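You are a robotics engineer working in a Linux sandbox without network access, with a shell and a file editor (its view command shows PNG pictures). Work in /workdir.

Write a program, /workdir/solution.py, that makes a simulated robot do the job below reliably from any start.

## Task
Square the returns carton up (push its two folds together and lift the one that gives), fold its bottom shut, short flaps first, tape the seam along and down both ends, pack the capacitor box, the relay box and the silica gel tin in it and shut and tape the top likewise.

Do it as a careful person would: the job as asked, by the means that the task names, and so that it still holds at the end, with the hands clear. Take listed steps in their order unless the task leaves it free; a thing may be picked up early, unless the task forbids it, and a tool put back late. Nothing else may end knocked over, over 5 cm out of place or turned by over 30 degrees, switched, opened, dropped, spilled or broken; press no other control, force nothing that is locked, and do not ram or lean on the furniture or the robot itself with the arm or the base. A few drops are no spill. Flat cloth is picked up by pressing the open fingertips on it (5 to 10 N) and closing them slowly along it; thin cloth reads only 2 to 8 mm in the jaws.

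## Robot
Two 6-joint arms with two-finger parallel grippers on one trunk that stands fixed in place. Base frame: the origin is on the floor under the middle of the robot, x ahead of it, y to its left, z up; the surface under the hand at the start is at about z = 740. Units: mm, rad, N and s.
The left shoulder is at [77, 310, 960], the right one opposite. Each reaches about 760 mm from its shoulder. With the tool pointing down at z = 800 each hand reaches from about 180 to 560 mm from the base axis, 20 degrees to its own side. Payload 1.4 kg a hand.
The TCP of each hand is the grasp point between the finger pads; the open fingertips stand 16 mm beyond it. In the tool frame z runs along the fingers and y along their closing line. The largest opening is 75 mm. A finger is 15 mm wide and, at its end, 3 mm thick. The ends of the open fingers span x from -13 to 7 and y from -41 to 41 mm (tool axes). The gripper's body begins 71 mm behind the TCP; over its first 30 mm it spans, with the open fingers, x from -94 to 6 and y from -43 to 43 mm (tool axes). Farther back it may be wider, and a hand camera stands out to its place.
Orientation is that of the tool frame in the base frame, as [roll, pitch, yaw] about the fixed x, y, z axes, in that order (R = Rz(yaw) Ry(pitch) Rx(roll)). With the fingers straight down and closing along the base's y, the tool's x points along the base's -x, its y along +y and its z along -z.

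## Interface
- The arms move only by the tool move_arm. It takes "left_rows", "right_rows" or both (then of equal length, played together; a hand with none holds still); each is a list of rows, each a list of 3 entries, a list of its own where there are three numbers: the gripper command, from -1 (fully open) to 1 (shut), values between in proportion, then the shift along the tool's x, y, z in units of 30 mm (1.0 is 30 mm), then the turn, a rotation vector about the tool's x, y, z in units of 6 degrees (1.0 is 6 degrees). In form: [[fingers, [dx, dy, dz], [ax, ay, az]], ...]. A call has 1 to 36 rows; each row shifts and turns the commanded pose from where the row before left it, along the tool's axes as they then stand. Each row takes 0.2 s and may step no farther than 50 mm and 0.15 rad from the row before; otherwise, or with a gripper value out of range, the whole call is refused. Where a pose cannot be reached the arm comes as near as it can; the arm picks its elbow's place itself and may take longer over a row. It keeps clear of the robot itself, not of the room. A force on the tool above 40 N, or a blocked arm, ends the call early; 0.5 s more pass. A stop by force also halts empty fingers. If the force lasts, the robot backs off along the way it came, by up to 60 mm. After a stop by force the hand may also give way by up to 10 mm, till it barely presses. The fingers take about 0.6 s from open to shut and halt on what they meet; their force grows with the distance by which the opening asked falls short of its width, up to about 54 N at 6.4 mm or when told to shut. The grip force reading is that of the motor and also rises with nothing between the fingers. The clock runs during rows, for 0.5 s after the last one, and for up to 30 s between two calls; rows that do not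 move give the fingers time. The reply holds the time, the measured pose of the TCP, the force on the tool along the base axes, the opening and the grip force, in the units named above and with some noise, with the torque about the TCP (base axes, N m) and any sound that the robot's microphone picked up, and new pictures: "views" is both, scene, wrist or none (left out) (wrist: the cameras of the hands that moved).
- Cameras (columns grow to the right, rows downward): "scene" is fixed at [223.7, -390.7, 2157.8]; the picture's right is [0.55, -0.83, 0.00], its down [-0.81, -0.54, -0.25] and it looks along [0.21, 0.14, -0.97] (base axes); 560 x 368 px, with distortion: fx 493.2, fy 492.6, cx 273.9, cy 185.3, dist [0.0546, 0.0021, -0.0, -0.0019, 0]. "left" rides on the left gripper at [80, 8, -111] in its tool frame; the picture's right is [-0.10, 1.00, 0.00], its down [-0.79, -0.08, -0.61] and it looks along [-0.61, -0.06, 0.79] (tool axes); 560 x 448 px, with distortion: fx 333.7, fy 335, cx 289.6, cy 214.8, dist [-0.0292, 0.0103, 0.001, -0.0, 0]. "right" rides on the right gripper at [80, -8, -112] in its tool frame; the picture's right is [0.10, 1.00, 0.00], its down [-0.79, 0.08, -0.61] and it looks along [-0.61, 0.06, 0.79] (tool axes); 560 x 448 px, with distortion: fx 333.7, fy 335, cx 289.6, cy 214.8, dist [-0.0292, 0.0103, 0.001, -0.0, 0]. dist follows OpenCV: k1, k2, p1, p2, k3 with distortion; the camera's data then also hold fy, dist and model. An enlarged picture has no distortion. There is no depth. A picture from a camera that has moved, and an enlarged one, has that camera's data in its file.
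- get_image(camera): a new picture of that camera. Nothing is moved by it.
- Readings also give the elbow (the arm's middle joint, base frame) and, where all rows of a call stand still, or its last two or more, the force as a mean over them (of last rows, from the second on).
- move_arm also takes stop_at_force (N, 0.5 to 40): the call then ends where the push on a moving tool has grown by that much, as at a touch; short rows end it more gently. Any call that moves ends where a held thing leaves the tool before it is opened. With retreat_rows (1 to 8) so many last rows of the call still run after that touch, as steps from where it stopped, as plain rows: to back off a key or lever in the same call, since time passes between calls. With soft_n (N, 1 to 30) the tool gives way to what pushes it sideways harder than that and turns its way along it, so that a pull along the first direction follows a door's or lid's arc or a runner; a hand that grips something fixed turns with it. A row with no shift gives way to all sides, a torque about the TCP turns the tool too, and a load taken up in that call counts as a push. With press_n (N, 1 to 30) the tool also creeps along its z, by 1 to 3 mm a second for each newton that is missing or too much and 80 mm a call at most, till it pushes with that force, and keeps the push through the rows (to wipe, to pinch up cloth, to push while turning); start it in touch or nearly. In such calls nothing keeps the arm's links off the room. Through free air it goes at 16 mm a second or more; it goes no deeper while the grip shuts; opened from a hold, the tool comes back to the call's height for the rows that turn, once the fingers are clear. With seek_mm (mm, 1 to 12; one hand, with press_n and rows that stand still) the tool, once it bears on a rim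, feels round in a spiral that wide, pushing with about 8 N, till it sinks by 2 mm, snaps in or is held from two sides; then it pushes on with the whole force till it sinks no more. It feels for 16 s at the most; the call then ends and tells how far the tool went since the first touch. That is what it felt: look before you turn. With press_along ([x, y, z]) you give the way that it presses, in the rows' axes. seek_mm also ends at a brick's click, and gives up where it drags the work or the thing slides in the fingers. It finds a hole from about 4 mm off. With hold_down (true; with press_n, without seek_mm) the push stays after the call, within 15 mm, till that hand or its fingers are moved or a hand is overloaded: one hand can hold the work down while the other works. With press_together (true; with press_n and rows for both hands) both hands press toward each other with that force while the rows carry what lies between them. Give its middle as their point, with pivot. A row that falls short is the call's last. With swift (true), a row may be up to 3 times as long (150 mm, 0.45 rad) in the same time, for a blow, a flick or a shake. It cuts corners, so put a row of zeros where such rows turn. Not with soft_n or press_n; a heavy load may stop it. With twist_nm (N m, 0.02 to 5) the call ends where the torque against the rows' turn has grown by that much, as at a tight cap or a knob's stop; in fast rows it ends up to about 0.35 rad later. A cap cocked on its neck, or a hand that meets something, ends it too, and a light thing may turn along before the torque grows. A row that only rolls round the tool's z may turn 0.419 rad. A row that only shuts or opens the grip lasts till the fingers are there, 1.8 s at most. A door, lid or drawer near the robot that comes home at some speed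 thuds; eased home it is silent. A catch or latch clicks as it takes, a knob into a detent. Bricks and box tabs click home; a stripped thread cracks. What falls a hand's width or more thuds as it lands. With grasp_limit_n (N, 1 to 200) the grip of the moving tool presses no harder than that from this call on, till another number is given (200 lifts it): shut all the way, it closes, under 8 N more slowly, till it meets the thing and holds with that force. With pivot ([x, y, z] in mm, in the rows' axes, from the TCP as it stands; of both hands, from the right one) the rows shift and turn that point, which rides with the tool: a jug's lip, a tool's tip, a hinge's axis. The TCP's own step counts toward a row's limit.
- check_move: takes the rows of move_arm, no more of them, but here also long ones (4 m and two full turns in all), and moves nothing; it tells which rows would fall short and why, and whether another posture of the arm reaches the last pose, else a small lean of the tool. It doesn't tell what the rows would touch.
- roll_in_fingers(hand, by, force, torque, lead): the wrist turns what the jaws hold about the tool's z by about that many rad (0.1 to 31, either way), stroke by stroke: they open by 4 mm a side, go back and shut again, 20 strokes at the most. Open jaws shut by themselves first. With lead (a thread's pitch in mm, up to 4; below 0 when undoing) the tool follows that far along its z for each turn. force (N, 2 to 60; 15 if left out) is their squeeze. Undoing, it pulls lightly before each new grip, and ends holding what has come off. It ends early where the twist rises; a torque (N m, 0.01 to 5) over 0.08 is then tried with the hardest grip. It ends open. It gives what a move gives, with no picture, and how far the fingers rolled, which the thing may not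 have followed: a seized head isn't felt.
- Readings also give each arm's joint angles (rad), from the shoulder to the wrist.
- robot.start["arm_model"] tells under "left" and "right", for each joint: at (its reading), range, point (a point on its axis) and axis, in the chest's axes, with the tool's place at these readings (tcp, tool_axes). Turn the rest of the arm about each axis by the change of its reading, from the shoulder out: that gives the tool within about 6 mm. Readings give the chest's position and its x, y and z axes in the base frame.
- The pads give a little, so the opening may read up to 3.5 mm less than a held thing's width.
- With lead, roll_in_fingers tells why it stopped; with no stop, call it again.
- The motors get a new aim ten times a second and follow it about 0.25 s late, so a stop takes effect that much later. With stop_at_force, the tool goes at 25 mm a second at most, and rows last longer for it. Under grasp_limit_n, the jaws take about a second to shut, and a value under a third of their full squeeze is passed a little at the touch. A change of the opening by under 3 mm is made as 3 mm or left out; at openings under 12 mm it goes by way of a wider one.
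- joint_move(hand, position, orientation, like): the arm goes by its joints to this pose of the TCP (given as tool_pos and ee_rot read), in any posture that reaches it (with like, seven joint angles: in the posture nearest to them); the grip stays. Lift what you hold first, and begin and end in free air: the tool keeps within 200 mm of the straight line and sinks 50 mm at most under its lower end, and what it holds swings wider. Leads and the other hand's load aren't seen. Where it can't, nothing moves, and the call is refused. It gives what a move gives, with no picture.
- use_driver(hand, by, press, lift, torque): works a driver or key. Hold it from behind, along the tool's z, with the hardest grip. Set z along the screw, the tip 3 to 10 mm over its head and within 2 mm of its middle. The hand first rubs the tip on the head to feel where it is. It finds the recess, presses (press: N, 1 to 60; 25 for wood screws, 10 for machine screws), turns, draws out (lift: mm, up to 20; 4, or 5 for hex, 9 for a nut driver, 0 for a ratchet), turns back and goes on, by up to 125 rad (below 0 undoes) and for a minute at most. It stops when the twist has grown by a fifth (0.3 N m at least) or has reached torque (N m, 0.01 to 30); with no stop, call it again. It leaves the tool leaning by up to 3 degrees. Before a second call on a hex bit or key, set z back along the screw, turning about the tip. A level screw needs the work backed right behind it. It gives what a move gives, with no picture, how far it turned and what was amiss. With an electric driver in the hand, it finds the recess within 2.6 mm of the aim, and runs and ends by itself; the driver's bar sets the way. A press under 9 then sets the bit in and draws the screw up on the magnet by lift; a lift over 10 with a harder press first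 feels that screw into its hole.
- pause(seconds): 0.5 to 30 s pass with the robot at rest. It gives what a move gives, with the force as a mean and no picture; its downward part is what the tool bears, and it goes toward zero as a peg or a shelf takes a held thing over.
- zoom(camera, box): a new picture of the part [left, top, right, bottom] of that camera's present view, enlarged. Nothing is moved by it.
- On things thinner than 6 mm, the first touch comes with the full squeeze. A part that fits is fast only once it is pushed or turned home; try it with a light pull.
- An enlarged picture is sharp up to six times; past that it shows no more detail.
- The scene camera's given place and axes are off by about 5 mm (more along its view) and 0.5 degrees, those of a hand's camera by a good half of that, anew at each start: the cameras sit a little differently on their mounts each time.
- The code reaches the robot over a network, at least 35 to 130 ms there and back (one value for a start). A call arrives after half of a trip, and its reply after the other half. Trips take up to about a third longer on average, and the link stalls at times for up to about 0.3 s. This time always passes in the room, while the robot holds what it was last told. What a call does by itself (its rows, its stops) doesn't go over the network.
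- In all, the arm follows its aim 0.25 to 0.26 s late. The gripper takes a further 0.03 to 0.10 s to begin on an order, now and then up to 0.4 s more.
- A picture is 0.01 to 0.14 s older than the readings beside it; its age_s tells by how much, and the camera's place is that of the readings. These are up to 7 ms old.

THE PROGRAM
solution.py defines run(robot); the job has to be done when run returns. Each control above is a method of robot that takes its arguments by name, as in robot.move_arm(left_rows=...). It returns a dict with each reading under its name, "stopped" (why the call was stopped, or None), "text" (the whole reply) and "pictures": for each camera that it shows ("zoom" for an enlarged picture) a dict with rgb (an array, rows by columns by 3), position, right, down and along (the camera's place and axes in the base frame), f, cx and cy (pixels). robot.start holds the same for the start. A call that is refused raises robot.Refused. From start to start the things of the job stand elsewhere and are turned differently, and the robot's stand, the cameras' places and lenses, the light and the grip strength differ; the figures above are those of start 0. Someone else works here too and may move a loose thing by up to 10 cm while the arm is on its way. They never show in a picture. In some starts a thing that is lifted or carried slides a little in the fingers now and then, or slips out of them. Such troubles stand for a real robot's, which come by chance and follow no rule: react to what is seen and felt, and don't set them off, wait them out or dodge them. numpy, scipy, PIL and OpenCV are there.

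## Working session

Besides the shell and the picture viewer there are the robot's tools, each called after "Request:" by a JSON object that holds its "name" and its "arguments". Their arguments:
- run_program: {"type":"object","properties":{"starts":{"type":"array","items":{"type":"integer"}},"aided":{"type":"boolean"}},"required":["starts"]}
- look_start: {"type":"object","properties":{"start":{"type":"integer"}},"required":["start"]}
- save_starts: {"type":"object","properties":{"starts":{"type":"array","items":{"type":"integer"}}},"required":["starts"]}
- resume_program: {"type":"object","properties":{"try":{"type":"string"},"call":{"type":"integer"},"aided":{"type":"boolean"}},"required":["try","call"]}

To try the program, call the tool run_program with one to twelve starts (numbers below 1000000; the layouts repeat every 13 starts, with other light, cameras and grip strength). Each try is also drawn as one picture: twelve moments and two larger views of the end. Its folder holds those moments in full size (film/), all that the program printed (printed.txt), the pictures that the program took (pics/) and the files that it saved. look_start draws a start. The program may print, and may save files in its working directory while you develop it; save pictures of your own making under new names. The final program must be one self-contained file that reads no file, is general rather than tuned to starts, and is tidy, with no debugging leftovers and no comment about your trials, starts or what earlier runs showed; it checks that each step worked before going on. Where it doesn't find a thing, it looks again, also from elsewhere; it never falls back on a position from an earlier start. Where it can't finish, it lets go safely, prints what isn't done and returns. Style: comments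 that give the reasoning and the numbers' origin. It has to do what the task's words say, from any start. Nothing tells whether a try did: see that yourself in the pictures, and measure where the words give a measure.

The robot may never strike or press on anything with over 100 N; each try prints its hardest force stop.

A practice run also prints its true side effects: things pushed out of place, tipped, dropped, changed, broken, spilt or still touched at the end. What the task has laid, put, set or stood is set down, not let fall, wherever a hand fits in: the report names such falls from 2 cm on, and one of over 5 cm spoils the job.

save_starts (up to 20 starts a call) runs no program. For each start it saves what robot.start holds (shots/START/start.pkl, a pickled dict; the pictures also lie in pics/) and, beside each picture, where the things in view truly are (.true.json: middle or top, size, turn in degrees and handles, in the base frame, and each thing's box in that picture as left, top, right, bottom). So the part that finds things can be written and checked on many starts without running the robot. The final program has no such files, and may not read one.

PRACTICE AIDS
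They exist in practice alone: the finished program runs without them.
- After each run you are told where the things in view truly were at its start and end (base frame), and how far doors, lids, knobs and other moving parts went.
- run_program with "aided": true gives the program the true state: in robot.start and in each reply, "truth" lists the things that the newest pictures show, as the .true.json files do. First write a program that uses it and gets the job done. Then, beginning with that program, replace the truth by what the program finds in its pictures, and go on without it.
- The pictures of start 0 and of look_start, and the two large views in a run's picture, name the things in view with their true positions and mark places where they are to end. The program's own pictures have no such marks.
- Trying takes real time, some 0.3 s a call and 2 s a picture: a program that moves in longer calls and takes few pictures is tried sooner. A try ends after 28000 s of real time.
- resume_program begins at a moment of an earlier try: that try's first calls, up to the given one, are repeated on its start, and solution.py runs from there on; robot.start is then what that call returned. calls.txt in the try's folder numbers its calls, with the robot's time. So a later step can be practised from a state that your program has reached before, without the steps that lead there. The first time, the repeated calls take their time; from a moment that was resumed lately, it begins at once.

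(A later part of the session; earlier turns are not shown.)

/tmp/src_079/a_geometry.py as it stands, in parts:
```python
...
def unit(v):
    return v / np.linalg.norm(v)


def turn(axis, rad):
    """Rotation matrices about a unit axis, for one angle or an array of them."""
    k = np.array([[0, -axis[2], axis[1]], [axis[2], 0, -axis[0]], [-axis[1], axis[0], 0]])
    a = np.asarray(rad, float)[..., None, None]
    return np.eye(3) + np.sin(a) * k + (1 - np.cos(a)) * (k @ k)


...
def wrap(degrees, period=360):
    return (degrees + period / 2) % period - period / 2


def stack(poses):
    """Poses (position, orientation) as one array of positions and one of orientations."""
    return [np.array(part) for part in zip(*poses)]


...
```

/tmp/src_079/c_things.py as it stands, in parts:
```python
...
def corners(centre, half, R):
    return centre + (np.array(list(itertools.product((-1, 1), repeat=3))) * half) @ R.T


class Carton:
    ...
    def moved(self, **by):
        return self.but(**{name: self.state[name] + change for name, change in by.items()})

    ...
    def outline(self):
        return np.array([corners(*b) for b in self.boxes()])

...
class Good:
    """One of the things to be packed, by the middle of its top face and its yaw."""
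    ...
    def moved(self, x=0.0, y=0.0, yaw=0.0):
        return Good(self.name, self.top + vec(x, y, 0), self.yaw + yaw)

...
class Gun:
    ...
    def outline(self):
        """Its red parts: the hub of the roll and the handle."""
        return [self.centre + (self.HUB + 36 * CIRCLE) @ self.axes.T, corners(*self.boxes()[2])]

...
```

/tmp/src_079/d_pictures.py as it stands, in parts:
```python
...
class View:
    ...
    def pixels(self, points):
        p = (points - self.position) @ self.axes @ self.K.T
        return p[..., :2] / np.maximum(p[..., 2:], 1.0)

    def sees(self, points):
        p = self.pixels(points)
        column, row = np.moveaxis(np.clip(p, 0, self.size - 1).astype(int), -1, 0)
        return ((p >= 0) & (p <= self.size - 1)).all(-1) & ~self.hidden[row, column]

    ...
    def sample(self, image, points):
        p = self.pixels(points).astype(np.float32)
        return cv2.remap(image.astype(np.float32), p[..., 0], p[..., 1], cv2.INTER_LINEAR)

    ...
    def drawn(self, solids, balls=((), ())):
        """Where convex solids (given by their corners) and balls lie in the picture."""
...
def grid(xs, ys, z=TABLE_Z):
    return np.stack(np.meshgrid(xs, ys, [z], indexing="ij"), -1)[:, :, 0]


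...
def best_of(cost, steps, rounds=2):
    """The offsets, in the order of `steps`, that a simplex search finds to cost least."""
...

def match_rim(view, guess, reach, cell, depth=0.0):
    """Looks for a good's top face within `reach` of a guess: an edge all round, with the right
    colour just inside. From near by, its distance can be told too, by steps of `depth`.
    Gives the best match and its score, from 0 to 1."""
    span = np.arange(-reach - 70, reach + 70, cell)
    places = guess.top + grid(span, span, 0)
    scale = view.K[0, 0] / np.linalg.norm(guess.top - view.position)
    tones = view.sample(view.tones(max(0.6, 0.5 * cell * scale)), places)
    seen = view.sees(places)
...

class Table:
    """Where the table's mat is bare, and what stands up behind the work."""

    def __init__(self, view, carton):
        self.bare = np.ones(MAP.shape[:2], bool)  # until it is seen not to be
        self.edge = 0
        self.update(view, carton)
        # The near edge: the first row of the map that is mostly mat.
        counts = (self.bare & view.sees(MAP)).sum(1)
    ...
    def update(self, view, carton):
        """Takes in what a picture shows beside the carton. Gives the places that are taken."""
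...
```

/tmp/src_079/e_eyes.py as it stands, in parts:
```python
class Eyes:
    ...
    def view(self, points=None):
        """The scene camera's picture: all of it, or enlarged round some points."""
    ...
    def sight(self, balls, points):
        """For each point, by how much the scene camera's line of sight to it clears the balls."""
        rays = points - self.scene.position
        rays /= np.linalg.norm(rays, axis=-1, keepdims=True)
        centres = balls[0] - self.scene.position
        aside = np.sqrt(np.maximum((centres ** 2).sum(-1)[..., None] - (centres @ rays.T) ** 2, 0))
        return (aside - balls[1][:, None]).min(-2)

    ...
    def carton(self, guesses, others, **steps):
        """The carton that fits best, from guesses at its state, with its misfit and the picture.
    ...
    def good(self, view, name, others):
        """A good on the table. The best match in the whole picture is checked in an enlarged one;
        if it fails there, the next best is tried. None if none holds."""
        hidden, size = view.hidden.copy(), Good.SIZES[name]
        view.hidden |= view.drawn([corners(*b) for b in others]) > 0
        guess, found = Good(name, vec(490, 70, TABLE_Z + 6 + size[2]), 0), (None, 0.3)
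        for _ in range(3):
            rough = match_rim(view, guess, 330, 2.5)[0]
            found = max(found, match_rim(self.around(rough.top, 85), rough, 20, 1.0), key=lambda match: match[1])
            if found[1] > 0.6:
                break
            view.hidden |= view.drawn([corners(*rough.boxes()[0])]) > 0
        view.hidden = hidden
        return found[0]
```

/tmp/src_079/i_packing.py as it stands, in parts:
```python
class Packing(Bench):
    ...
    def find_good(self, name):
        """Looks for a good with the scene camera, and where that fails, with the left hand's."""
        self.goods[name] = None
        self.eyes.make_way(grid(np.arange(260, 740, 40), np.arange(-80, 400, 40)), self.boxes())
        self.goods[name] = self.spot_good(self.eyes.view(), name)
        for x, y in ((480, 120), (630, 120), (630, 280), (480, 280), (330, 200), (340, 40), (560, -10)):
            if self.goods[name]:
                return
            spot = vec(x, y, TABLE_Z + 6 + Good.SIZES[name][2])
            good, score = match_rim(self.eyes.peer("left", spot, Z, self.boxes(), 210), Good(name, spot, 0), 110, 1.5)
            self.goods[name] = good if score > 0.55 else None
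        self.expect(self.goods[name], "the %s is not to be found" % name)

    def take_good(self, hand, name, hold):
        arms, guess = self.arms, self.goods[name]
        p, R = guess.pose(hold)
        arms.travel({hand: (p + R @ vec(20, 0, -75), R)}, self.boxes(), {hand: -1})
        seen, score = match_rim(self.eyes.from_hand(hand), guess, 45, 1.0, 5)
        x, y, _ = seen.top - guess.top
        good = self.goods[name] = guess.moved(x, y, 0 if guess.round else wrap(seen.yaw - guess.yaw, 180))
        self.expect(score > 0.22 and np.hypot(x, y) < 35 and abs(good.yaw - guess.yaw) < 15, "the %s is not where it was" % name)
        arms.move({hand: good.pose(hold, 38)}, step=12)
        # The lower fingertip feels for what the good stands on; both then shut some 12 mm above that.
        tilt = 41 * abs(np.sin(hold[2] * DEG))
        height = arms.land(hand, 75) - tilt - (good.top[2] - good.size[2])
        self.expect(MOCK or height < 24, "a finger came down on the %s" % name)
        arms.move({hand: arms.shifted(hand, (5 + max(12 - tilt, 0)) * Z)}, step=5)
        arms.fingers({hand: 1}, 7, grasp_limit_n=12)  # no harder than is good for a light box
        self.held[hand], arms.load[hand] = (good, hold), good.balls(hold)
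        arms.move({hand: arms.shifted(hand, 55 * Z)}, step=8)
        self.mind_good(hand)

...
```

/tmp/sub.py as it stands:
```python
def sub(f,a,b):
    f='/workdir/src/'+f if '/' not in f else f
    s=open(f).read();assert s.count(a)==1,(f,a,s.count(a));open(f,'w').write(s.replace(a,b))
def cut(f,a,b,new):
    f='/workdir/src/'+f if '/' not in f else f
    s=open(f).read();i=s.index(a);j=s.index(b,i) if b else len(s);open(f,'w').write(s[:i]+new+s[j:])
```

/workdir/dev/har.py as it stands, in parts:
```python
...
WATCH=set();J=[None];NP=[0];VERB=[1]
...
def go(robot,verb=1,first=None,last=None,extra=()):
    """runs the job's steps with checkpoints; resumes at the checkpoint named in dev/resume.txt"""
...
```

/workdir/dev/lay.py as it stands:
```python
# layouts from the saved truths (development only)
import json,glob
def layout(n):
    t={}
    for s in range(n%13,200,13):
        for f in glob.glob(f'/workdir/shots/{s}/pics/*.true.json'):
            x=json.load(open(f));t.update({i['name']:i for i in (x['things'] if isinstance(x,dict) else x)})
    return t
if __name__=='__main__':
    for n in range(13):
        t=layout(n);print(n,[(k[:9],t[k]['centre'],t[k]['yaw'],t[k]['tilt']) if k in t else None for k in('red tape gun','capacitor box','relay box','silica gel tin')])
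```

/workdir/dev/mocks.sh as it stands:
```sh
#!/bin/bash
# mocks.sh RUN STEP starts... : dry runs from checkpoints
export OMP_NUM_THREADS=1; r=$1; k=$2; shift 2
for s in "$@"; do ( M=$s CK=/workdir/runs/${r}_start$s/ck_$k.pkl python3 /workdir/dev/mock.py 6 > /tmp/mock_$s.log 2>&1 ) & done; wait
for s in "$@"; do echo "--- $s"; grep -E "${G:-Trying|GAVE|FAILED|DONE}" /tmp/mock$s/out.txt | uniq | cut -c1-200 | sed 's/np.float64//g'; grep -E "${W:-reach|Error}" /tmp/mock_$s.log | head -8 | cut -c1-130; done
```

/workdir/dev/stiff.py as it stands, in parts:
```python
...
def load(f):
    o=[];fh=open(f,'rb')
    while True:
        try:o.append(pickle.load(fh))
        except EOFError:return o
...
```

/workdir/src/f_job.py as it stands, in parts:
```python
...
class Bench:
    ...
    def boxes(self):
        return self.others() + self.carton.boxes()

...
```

```bash
cd /workdir; export OMP_NUM_THREADS=1; python3 - <<'E'
import sys; sys.path.insert(0,'dev')
from sub import *
cut('d_pictures.py','def match_rim(','class Table:','''def match_rim(view, guess, reach, cell, spin=10, depth=0):
    """Looks for a good within `reach` and `spin` of a guess: an edge all round its top face, with the
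    right colour just inside, and one at the foot of each side that is in sight. From near by, its
    distance can be told too, within `depth`. Gives the best match and its score, from 0 to 1."""
    span = np.arange(-reach - 110, reach + 110, cell)
    places = guess.top + grid(span, span, 0)
    scale = view.K[0, 0] / np.linalg.norm(guess.top - view.position)
    tones = view.sample(view.tones(max(0.6, 0.6 * cell * scale)), places)
    seen = view.sees(places)
    red, blue, light = np.moveaxis(tones, -1, 0)
    grey = np.clip(1.8 - np.hypot(red, blue) / 0.16, 0, 1)
    # The white box is brighter than what is round it, unless that too is bleached (5.55 is full scale).
    usual = min(np.median(light[seen]) if seen.any() else 0, 5.1 - view.cast[2])
    colour = {"relay box": np.clip((blue - red - 0.12) / 0.2, 0, 1), "silica gel tin": grey,
              "capacitor box": grey * np.clip((light - usual) / 0.3, 0, 1)}
    colour = (colour[guess.name] * seen).astype(np.float32)
    slopes = np.stack(np.gradient(tones, axis=(0, 1)), -1) * seen[..., None, None]
    tensor = np.einsum("ijca,ijcb->ijab", slopes, slopes)[..., [0, 0, 1], [0, 1, 1]]
    # Strong slopes count no more than clear ones.
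    tensor = (tensor / (tensor[..., :1] + tensor[..., 2:] + 0.03 ** 2)).astype(np.float32)

    def at(image, points):
        rays = points - view.position
        cells = np.float32((view.position + rays * (guess.top[2] - view.position[2]) / rays[..., 2:] - places[0, 0]) / cell)
        return cv2.remap(image, cells[..., 1], cells[..., 0], cv2.INTER_LINEAR)

    def edges(points, normals):
        nx, ny, _ = normals.T
        return np.einsum("ijk,kj->ij", at(tensor, points), [nx * nx, 2 * nx * ny, ny * ny]) ** 2

    def scores(tops, nearer, yaw):
        points, normals = guess.moved(yaw=yaw).rim()
        points = tops[:, None] + nearer * unit(view.position - guess.top) + points
        sides = edges(points, normals).reshape(-1, 4, 8).mean(-1)
        score = (0.7 * sides.mean(1) + 0.3 * sides.min(1)) * (0.25 + 0.75 * at(colour, points - 3 * normals).mean(1))
        facing = normals @ (view.position - guess.top) > 45
        if depth and facing.any():
            score *= 0.6 + 0.4 * edges(points[:, facing] - guess.size[2] * Z, normals[facing]).mean(1)
        return score - (nearer / 150) ** 2

    # Only the places with most of the right colour round them are tried.
    likely = cv2.blur(colour, (int(60 / cell),) * 2) + 1e-3 * seen - 2 * (np.abs(places - guess.top).max(-1) > reach)
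    tops = places.reshape(-1, 3)[np.argsort(-likely, None)[:min(8000, int(2 * reach / cell) ** 2)]]
    tried = [(scores(tops, nearer, yaw), nearer, yaw) for nearer in {-depth, 0, depth}
             for yaw in ([0] if guess.round else range(-spin, spin + 1, 4))]
    score, nearer, yaw = max(tried, key=lambda match: match[0].max())
    top = tops[score.argmax()]

    def cost(by):
        return -scores(top[None] + vec(*by[:2], 0), nearer + by[2], yaw + by[3])[0]

    by = best_of(cost, vec(cell, cell, depth / 3, 2))
    top = top + vec(*by[:2], 0) + (nearer + by[2]) * unit(view.position - guess.top)
    return Good(guess.name, top, guess.yaw + yaw + by[3]), -cost(by)


''')
sub('e_eyes.py','match_rim(view, guess, 330, 2.5)','match_rim(view, guess, 330, 2.5, 88)')
sub('i_packing.py','Good(name, spot, 0), 110, 1.5)','Good(name, spot, 0), 110, 2.0, 88)')
sub('i_packing.py','guess, 45, 1.0, 5)','guess, 45, 1.2, 12, 14)')
E
cat > /tmp/t_rim.py <<'E'
import sys,re,time; sys.path.insert(0,'/workdir/dev')
from dbg import *
from lay import layout
N={'cap':'capacitor box','rel':'relay box','sil':'silica gel tin'}
ims=[]
for d in sorted(glob.glob('/workdir/runs/0[4-9]*')):
    if not os.path.exists(d+'/out.txt'):continue
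    for l in open(d+'/out.txt',errors='replace'):
        m=re.match(r'   rim (\S+) (...)\(\[ *(\S+) +(\S+) +(\S+)\],y(\S+)\) (\S+)',l)
        if not m:continue
        try:v=pickle.load(open(f'{d}/{m[1]}.pkl','rb'))
        except Exception as e:continue
        wrist=v.position[2]<1500
        if wrist!=(sys.argv[1]=='w'):continue
        old=vec(*map(float,m.group(3,4,5)));name=N[m[2]];top=old.copy();top[2]=746+Good.SIZES[name][2]
        g=Good(name,top+vec(9,-7,0),float(m[6])+3);t=time.time()
        r,s=match_rim(v,g,45,1.2,12,14) if wrist else match_rim(v,g,20,1.)
        dd=r.top-old
        if wrist or np.abs(dd).max()>2 or s<.6:print(d[-11:],m[1][:4],m[2],m[7],round(s,2),dd.round(),round(r.yaw-float(m[6])),round(time.time()-t,1))
        if wrist:
            im=v.rgb[:,:,::-1].copy()
            for p in r.top+r.rim()[0]:cv2.circle(im,np.int32(v.pixels(p)).tolist(),3,(0,0,255),-1)
            ims.append(cv2.resize(im[:330],None,fx=.5,fy=.5))
if ims:
    ims+=[0*ims[0]]*(-len(ims)%5);cv2.imwrite('/tmp/a.png',np.vstack([np.hstack(ims[i:i+5]) for i in range(0,len(ims),5)]))
E
python3 /tmp/t_rim.py s & python3 /tmp/t_rim.py w; wait
```

```text
/064_start6 v054 cap 0.66 0.73 [-1.  1.  1.] 0 1.0
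/064_start6 v055 cap 0.20 0.29 [-4. -6.  6.] 1 0.6
/064_start6 v060 cap 0.19 0.3 [-3. -4.  3.] 1 0.6
/064_start6 v065 cap 0.23 0.35 [-1. -3.  3.] 1 0.6
/064_start6 v070 cap 0.22 0.35 [-1. -3.  2.] 0 1.0
/064_start6 v075 cap 0.19 0.27 [-2. -4.  4.] 1 0.6
/065_start6 v049 cap 0.79 0.73 [-2.  1.  1.] 0 0.6
/065_start6 v050 cap 0.49 0.08 [-3. -7. 10.] 1 0.6
/065_start6 v053 rel 0.95 0.91 [-0.  0.  0.] -1 0.7
/065_start6 v054 rel 0.39 0.07 [-2. -3.  6.] 0 0.8
/065_start6 v059 sil 0.25 0.22 [-6. -2.  1.] 4 0.2
/065_start6 v068 sil 0.32 0.2 [-3.  1.  1.] 4 0.2
/065_start6 v069 sil 0.37 0.23 [-5. -2.  6.] 4 0.2
/065_start6 v079 sil 0.40 0.34 [-2. -0.  0.] 3 0.2
/065_start6 v089 sil 0.41 0.31 [-0. -0.  0.] 2 0.2
/065_start6 v099 sil 0.43 0.32 [-1. -1. -0.] 6 0.2
/066_start6 v057 sil 0.30 0.18 [-6.  1.  3.] 4 0.2
/066_start6 v058 sil 0.44 0.26 [ 1.  0. -0.] 4 0.2
079_start60 v038 cap 0.40 0.26 [10. -3. -5.] 0 0.6
079_start60 v039 cap 0.46 0.18 [-1. -3.  5.] 2 0.6
079_start60 v042 rel 0.93 0.88 [ 1.  1. -3.] -1 0.6
079_start60 v043 rel 0.44 0.15 [10.  3.  9.] 2 0.8
079_start60 v046 sil 0.59 0.28 [ 2. -0. -1.] 5 0.2
079_start62 v038 cap 0.32 0.17 [ 14. -12.  -1.] 0 0.7
079_start62 v043 cap 0.31 0.15 [ 13. -10.  -1.] -2 0.7
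079_start62 v048 cap 0.30 0.17 [ 23. -19.  -4.] -1 0.7
079_start62 v053 cap 0.31 0.18 [ 15. -12.  -2.] 0 0.7
079_start62 v058 cap 0.28 0.16 [ 31. -23.   1.] 2 0.7
052_start17 v003 rel 0.35 0.42 [ 2. -7.  0.] 5 0.1
053_start17 v003 rel 0.39 0.36 [ 2. -5.  0.] 7 0.1
053_start25 v004 cap 0.83 0.59 [ 0. -0.  0.] 0 0.1
055_start25 v004 cap 0.83 0.58 [ 0. -0.  0.] 0 0.1
056_start17 v003 rel 0.35 0.4 [ 5. -3.  0.] 1 0.1
056_start25 v004 cap 0.83 0.59 [ 0. -0.  0.] 0 0.1
059_start17 v003 rel 0.35 0.4 [ 5. -3.  0.] 1 0.1
059_start25 v004 cap 0.83 0.58 [ 0. -0.  0.] 0 0.1
068_start41 v003 cap 0.49 0.47 [ 1. -1.  0.] -6 0.1
068_start41 v004 cap 0.10 0.05 [ 1. -1.  0.] 5 0.2
068_start41 v005 cap 0.15 0.14 [0. 0. 0.] 0 0.1
068_start45 v004 sil 0.66 0.59 [-2. -1.  0.] 4 0.1
068_start46 v002 rel 0.48 0.48 [-0. -1.  0.] -3 0.1
069_start46 v002 rel 0.50 0.44 [ 0. -1.  0.] 1 0.1
071_start41 v003 cap 0.49 0.47 [ 1. -1.  0.] -6 0.1
071_start41 v004 cap 0.10 0.05 [ 1. -1.  0.] 5 0.1
071_start41 v005 cap 0.15 0.14 [0. 0. 0.] 0 0.2
071_start46 v002 rel 0.48 0.48 [-0. -1.  0.] -3 0.1
071_start51 v003 cap 0.38 0.36 [4. 3. 0.] 0 0.1
071_start51 v004 cap 0.34 0.24 [-0.  2.  0.] 0 0.1
071_start51 v005 cap 0.15 0.12 [ 2. -1.  0.] 3 0.2
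079_start54 v004 sil 0.65 0.45 [-0.  0.  0.] 5 0.1
079_start59 v002 rel 0.49 0.47 [-2.  1.  0.] 5 0.1
079_start61 v003 cap 0.81 0.59 [-1. -0.  0.] -1 0.1
079_start64 v003 cap 0.68 0.48 [0. 0. 0.] 1 0.1
```

View /tmp/a.png

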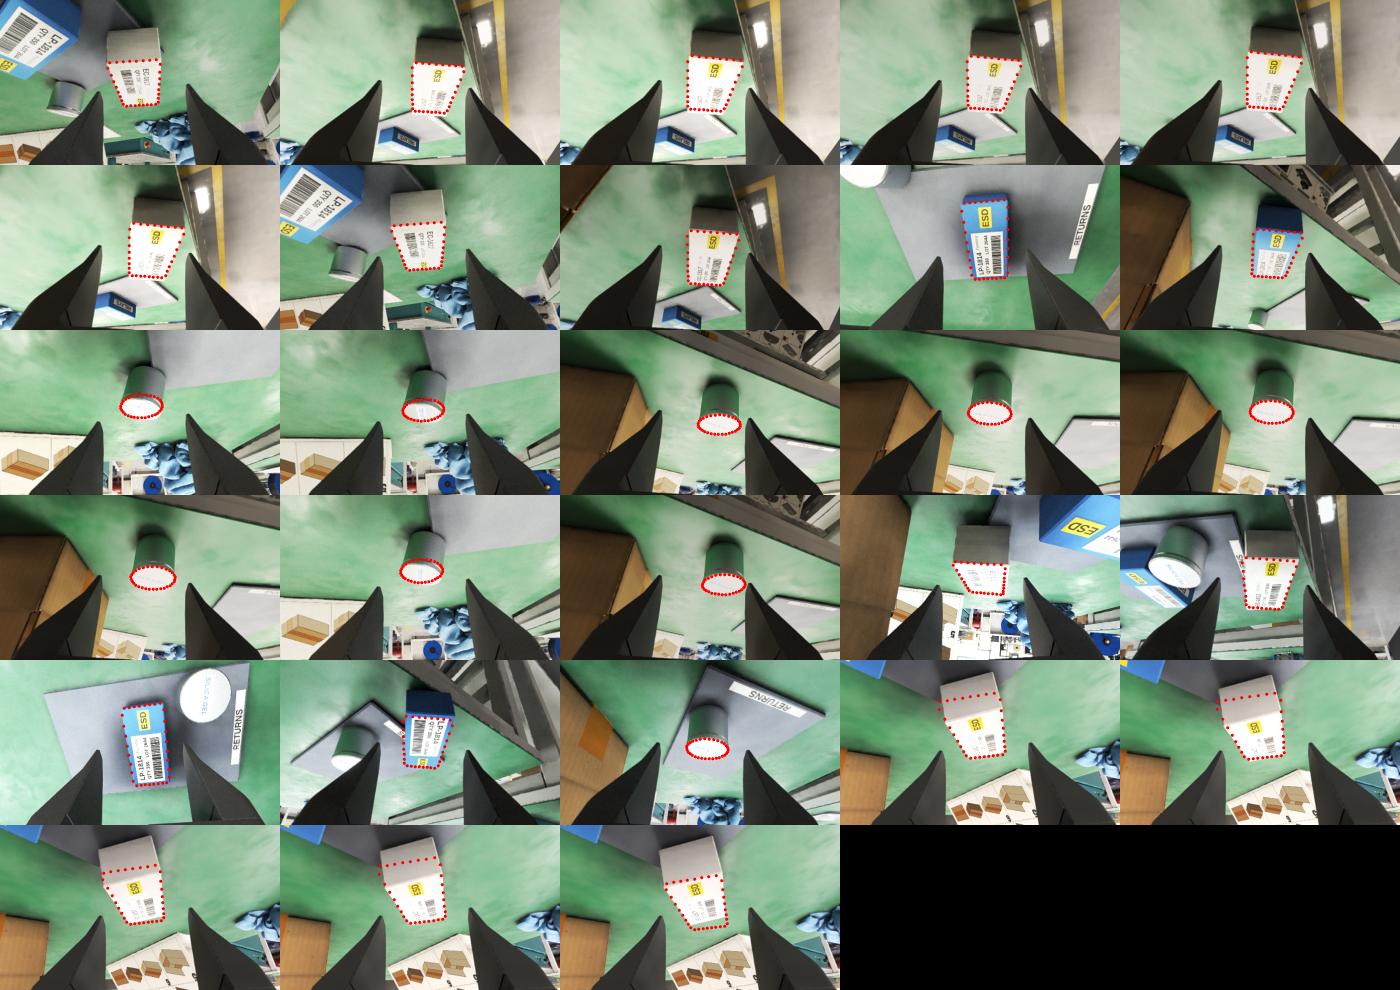

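```bash
cd /workdir; export OMP_NUM_THREADS=1; python3 - <<'E'
import sys; sys.path.insert(0,'dev')
from sub import *
cut('d_pictures.py','    def scores(tops, nearer, yaw):','class Table:','''    toward = unit(view.position - guess.top)
    across = unit(np.cross(Z, toward))

    def scores(tops, yaw, nearer, pitch, roll):
        points, normals = guess.moved(yaw=yaw).rim()
        R = turn(across, pitch * DEG) @ turn(np.cross(across, Z), roll * DEG)
        points = tops[:, None] + nearer * toward + points @ R.T
        sides = edges(points, normals).reshape(-1, 4, 8).mean(-1)
        score = (0.7 * sides.mean(1) + 0.3 * sides.min(1)) * (0.25 + 0.75 * at(colour, points - 3 * normals).mean(1))
        facing = normals @ toward > 0.3
        if near and facing.any():
            score *= 0.7 + 0.3 * edges(points[:, facing] - guess.size[2] * R @ Z, normals[facing]).mean(1)
        return score - (nearer / 150) ** 2 - (pitch ** 2 + roll ** 2) / 70 ** 2

    # Only the places with most of the right colour round them are tried.
    likely = cv2.blur(colour, (int(60 / cell),) * 2) + 1e-3 * seen - 2 * (np.abs(places - guess.top).max(-1) > reach)
    tops = places.reshape(-1, 3)[np.argsort(-likely, None)[:min(8000, int(2 * reach / cell) ** 2)]]
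    found = []
    for nearer, pitch in itertools.product((-14, 0, 14), (-7, 0, 7)) if near else [(0, 0)]:
        yaws = [0] if guess.round else range(-spin, spin + 1, 4)
        rough = np.array([scores(tops, yaw, nearer, pitch, 0) for yaw in yaws])
        i, j = np.unravel_index(rough.argmax(), rough.shape)
        start = vec(*tops[j, :2], yaws[i], nearer, pitch, 0)

        def cost(by):
            x, y, *others = start + by
            return -scores(vec([x, y, guess.top[2]]), *others)[0]

        by = best_of(cost, vec(cell, cell, 2, 5 * near, 3 * near, 3 * near))
        x, y, yaw, nearer = (start + by)[:4]
        found.append((Good(guess.name, vec(x, y, guess.top[2]) + nearer * toward, guess.yaw + yaw), -cost(by)))
    return max(found, key=lambda match: match[1])


''')
sub('d_pictures.py','spin=10, depth=0):','spin=10, near=False):')
sub('d_pictures.py','''    right colour just inside, and one at the foot of each side that is in sight. From near by, its
    distance can be told too, within `depth`. Gives the best match and its score, from 0 to 1."""''','''    right colour just inside. From near by, the foot of each side that is in sight counts too, and its
    distance and tilt are fitted. Gives the best match and its score, from 0 to 1."""''')
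sub('d_pictures.py','0.6 * cell * scale','0.7 * cell * scale')
sub('i_packing.py','guess, 45, 1.2, 12, 14)','guess, 45, 1.8, 12, True)')
sub('e_eyes.py','rough, 20, 1.0)','rough, 20, 1.2)')
E
sed -i 's/45,1.2,12,14/45,1.8,12,True/; s/20,1.)/20,1.2)/' /tmp/t_rim.py
python3 /tmp/t_rim.py s > /tmp/s.txt & python3 /tmp/t_rim.py w; wait; cat /tmp/s.txt
```

```text
/064_start6 v054 cap 0.66 0.77 [-2.  1.  1.] 0 1.6
/064_start6 v055 cap 0.20 0.52 [-1. -0.  5.] 1 2.6
/064_start6 v060 cap 0.19 0.52 [-0.  0.  3.] 0 1.8
/064_start6 v065 cap 0.23 0.54 [1. 1. 2.] 1 1.7
/064_start6 v070 cap 0.22 0.55 [1. 1. 3.] 0 1.5
/064_start6 v075 cap 0.19 0.51 [0. 1. 3.] 1 1.8
/065_start6 v049 cap 0.79 0.78 [-2.  1.  1.] 0 1.5
/065_start6 v050 cap 0.49 0.82 [ 3.  5. -1.] 1 2.0
/065_start6 v053 rel 0.95 0.9 [-1.  1. -1.] 0 1.9
/065_start6 v054 rel 0.39 0.47 [4. 2. 1.] -1 2.4
/065_start6 v059 sil 0.25 0.56 [-11.  -4.   8.] 18 1.6
/065_start6 v068 sil 0.32 0.52 [ 4. -1.  1.] 18 1.5
/065_start6 v069 sil 0.37 0.56 [ 6.  3. -1.] 7 0.9
/065_start6 v079 sil 0.40 0.4 [ 6.  1. -4.] 14 0.8
/065_start6 v089 sil 0.41 0.41 [ 7.  1. -4.] -6 1.2
/065_start6 v099 sil 0.43 0.43 [ 6.  1. -4.] 6 1.4
/066_start6 v057 sil 0.30 0.51 [ 1. -1.  3.] 5 0.9
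/066_start6 v058 sil 0.44 0.54 [ 9.  4. -6.] 1 1.4
079_start60 v038 cap 0.40 0.36 [5. 1. 0.] 1 2.6
079_start60 v039 cap 0.46 0.76 [1. 1. 2.] 0 2.1
079_start60 v042 rel 0.93 0.91 [ 1.  1. -1.] 0 1.2
079_start60 v043 rel 0.44 0.61 [14.  7.  3.] 1 1.7
079_start60 v046 sil 0.59 0.57 [ 4.  0. -3.] 3 1.0
079_start62 v038 cap 0.32 0.67 [ 28. -23.  -5.] -1 1.9
079_start62 v043 cap 0.31 0.65 [ 30. -24.  -5.] -2 1.6
079_start62 v048 cap 0.30 0.69 [ 28. -23.  -5.] -1 1.7
079_start62 v053 cap 0.31 0.67 [ 29. -24.  -6.] -1 1.7
079_start62 v058 cap 0.28 0.68 [ 29. -22.  -4.] 0 1.6
052_start17 v003 rel 0.35 0.46 [ 1. -8.  0.] 5 0.2
053_start17 v003 rel 0.39 0.47 [ 3. -5.  0.] 8 0.2
056_start17 v003 rel 0.35 0.46 [ 2. -8.  0.] 5 0.2
059_start17 v003 rel 0.35 0.45 [ 2. -8.  0.] 5 0.1
068_start41 v003 cap 0.49 0.58 [ 0. -1.  0.] -6 0.1
068_start41 v004 cap 0.10 0.07 [ 1. -0.  0.] -2 0.1
068_start41 v005 cap 0.15 0.15 [0. 1. 0.] 0 0.1
068_start46 v002 rel 0.48 0.5 [-2. -6.  0.] -7 0.1
069_start46 v002 rel 0.50 0.51 [ 0. -0.  0.] 1 0.1
071_start41 v003 cap 0.49 0.58 [ 0. -1.  0.] -6 0.1
071_start41 v004 cap 0.10 0.07 [ 1. -0.  0.] -2 0.1
071_start41 v005 cap 0.15 0.15 [0. 1. 0.] 0 0.1
071_start46 v002 rel 0.48 0.5 [-2. -6.  0.] -7 0.1
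071_start51 v003 cap 0.38 0.36 [4. 3. 0.] 0 0.1
071_start51 v004 cap 0.34 0.32 [1. 2. 0.] 1 0.1
071_start51 v005 cap 0.15 0.17 [ 3. -2.  0.] 5 0.2
079_start54 v004 sil 0.65 0.58 [0. 0. 0.] 4 0.1
079_start59 v002 rel 0.49 0.51 [ 0. -1.  0.] -1 0.1
```

```bash
cd /workdir; export OMP_NUM_THREADS=1; ls runs/079_start54/pics | head -5; cat > /tmp/t_scene.py <<'E'
import sys,re,time,json; sys.path.insert(0,'/workdir/dev')
from dbg import *
for d in sorted(glob.glob(f'/workdir/runs/{sys.argv[1]}_*')):
    if not os.path.exists(d+'/ck_1.pkl'):continue
    job=pickle.load(open(d+'/ck_1.pkl','rb'))[0]
    f=sorted(glob.glob(d+'/pics/*scene.png'))[1];p=json.load(open(f[:-3]+'json'));s=job.eyes.scene
    v=pickle.loads(pickle.dumps(s));rgb=cv2.imread(f)[:,:,::-1].copy();v.rgb=cv2.undistort(rgb,v.K,vec(*p['dist'])) if 'dist' in p else rgb;v.cast=job.eyes.cast.astype(np.float32);v.position=v.position+job.eyes.shift
    v.hidden=v.drawn(list(job.carton.outline())+[corners(*b) for b in job.table.tall+[box((MAP[job.table.edge,0,0]-200,0,785),(400,1600,2))]])>0
    o=[]
    for n in("relay box","capacitor box","silica gel tin"):
        g=job.goods[n];t=time.time();r,sc=match_rim(v,Good(n,vec(490,70,746+Good.SIZES[n][2]),0),330,2.5,88)
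        o.append((round(sc,2),g and int(np.linalg.norm(r.top-g.top)),g and not g.round and int(wrap(r.yaw-g.yaw,180))))
        if g:v.hidden|=v.drawn([corners(*g.boxes()[0])])>0
    print(d[-11:],*o,round(time.time()-t,1))
E
python3 /tmp/t_scene.py 071 | sed 's/np.float64//g' > /tmp/s.txt & python3 /tmp/t_scene.py 079 | sed 's/np.float64//g'; wait; cat /tmp/s.txt
```

```text
000_left.json
000_left.png
000_right.json
000_right.png
000_scene.json
079_start52 ((0.84), 2, 0) ((0.87), 1, 0) ((0.67), 2, False) 0.2
079_start53 ((0.8), 0, 0) ((0.82), 1, 0) ((0.92), 0, False) 0.2
079_start54 ((0.54), 0, 0) ((0.83), 1, 0) ((0.78), 1, False) 0.2
079_start55 ((0.84), 1, 0) ((0.89), 1, 0) ((0.92), 1, False) 0.2
079_start56 ((0.71), 1, -1) ((0.9), 2, 1) ((0.94), 2, False) 0.2
079_start57 ((0.61), 2, 0) ((0.7), 1, -1) ((0.75), 2, False) 0.4
079_start59 ((0.68), 2, 1) ((0.86), 2, 0) ((0.75), 1, False) 0.2
079_start60 ((0.68), 0, 0) ((0.89), 1, 0) ((0.94), 1, False) 0.2
079_start61 ((0.86), 2, -1) ((0.89), 1, 0) ((0.97), 1, False) 0.2
079_start62 ((0.84), 1, 0) ((0.89), 1, 0) ((0.96), 1, False) 0.2
079_start63 ((0.83), 1, 0) ((0.9), 1, 0) ((0.87), 2, False) 0.2
079_start64 ((0.67), 1, 1) ((0.82), 1, 0) ((0.81), 1, False) 0.2
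071_start39 ((0.55), 1, 0) ((0.8), 2, 0) ((0.73), 1, False) 0.2
071_start40 ((0.88), 0, 0) ((0.93), 1, 0) ((0.93), 0, False) 0.2
071_start41 ((0.82), 1, 0) ((0.68), 1, -4) ((0.94), 1, False) 0.2
071_start42 ((0.77), 2, 0) ((0.89), 2, 0) ((0.87), 2, False) 0.2
071_start43 ((0.84), 1, 0) ((0.93), 2, 0) ((0.95), 2, False) 0.2
071_start44 ((0.75), 1, 0) ((0.89), 1, 0) ((0.94), 1, False) 0.2
071_start46 ((0.58), 388, -19) ((0.79), 2, 0) ((0.72), 2, False) 0.2
071_start47 ((0.78), 1, 0) ((0.86), 1, 0) ((0.95), 0, False) 0.2
071_start48 ((0.82), 1, 0) ((0.89), 1, -1) ((0.94), 1, False) 0.2
071_start49 ((0.89), 1, 0) ((0.9), 1, 0) ((0.96), 1, False) 0.2
071_start50 ((0.85), 1, 0) ((0.9), 1, 0) ((0.9), 2, False) 0.2
071_start51 ((0.66), 1, 0) ((0.65), None, None) ((0.86), 1, False) 0.2
```

```bash
cd /workdir; export OMP_NUM_THREADS=1; cat > solution.py <<'E'
import sys; sys.path.insert(0,'/workdir/dev')
from har import *
def run(robot):
    WATCH.update(['lift_fold','swing','twist','fold_short_flaps','fold_long_flap','tape','tip_over','put_good','take_good']);go(robot)
E
nproc; time G="Trying|GAVE|FAILED|DONE|shove.*p0" dev/mocks.sh 079 1 52 53 54 55 56 57 59 60 61 62 63 64 | cut -c1-110
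```

```text
1
--- 52
  shove C(380,-300,y2,p0,s2) -> C(380,-300,y2,p0,s2) [(array([ -80., -100.,   10.]), array([ 0.4,  0.3, -0.8])
DONE
--- 53
  shove C(500,-220,y-8,p0,s2) -> C(500,-220,y-8,p0,s2) [(array([-160., -100.,   10.]), array([ 0.4,  0. , -0.9
DONE
--- 54
  shove C(398,-240,y12,p0,s2) -> C(398,-240,y12,p0,s2) [(array([-160., -100.,   10.]), array([ 0. ,  0.4, -0.9
DONE
--- 55
  shove C(460,-300,y2,p0,s2) -> C(460,-300,y2,p0,s2) [(array([-160.,    0.,   10.]), array([ 0.4,  0.3, -0.8])
Trying to open the carton: no clear way for the left arm.
DONE
--- 56
  shove C(400,-360,y2,p0,s2) -> C(400,-360,y2,p0,s2) [(array([-160., -100.,   10.]), array([ 0.4,  0. , -0.9])
DONE
WARN reach right -0.0 [ 47.9  -4.3 175.1 -35.6 -71.6 -53.9]   after    grip right (0, -3
WARN reach right -0.0 [ 47.9  -4.3 175.1 -35.6 -71.6 -53.9]   after   take_flaps:103 t=1
--- 57
DONE
--- 59
  shove C(460,-280,y2,p0,s2) -> C(460,-280,y2,p0,s2) [(array([-160.,    0.,   10.]), array([ 0.4,  0.3, -0.8])
DONE
--- 60
Trying to open the carton: no clear way for the left arm.
DONE
--- 61
  shove C(400,-360,y2,p0,s2) -> C(451,-341,y31,p0,s2) [(array([-160.,  100.,   10.]), array([ 0.4, -0.3, -0.8]
  shove C(400,-360,y2,p0,s2) -> C(400,-360,y2,p0,s2) [(array([-160.,    0.,   10.]), array([ 0.4,  0.3, -0.8])
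DONE
--- 62
  shove C(400,-220,y-8,p0,s2) -> C(400,-220,y-8,p0,s2) [(array([-160., -100.,   10.]), array([ 0.,  0., -1.]))
DONE
--- 63
  shove C(438,-300,y2,p0,s2) -> C(438,-300,y2,p0,s2) [(array([-160., -100.,   10.]), array([ 0.4,  0. , -0.9])
DONE
--- 64
Trying to open the carton: no clear way for the left arm.
DONE
WARN reach left 0.01 [ -7.2  71.8  37.1  29.7  16.4 -47.3]   after    grip -3 (0, 40, -
WARN reach left 0.01 [ -7.2  71.9  37.4  29.3  16.4 -47.3]   after   take_good:51 t=407
WARN reach left -0.0 [ -7.2  71.1  33.6  33.9  16.4 -47.3]   after   take_good:57 t=417
real	2m30.616s
user	4m18.501s
sys	0m4.113s
```

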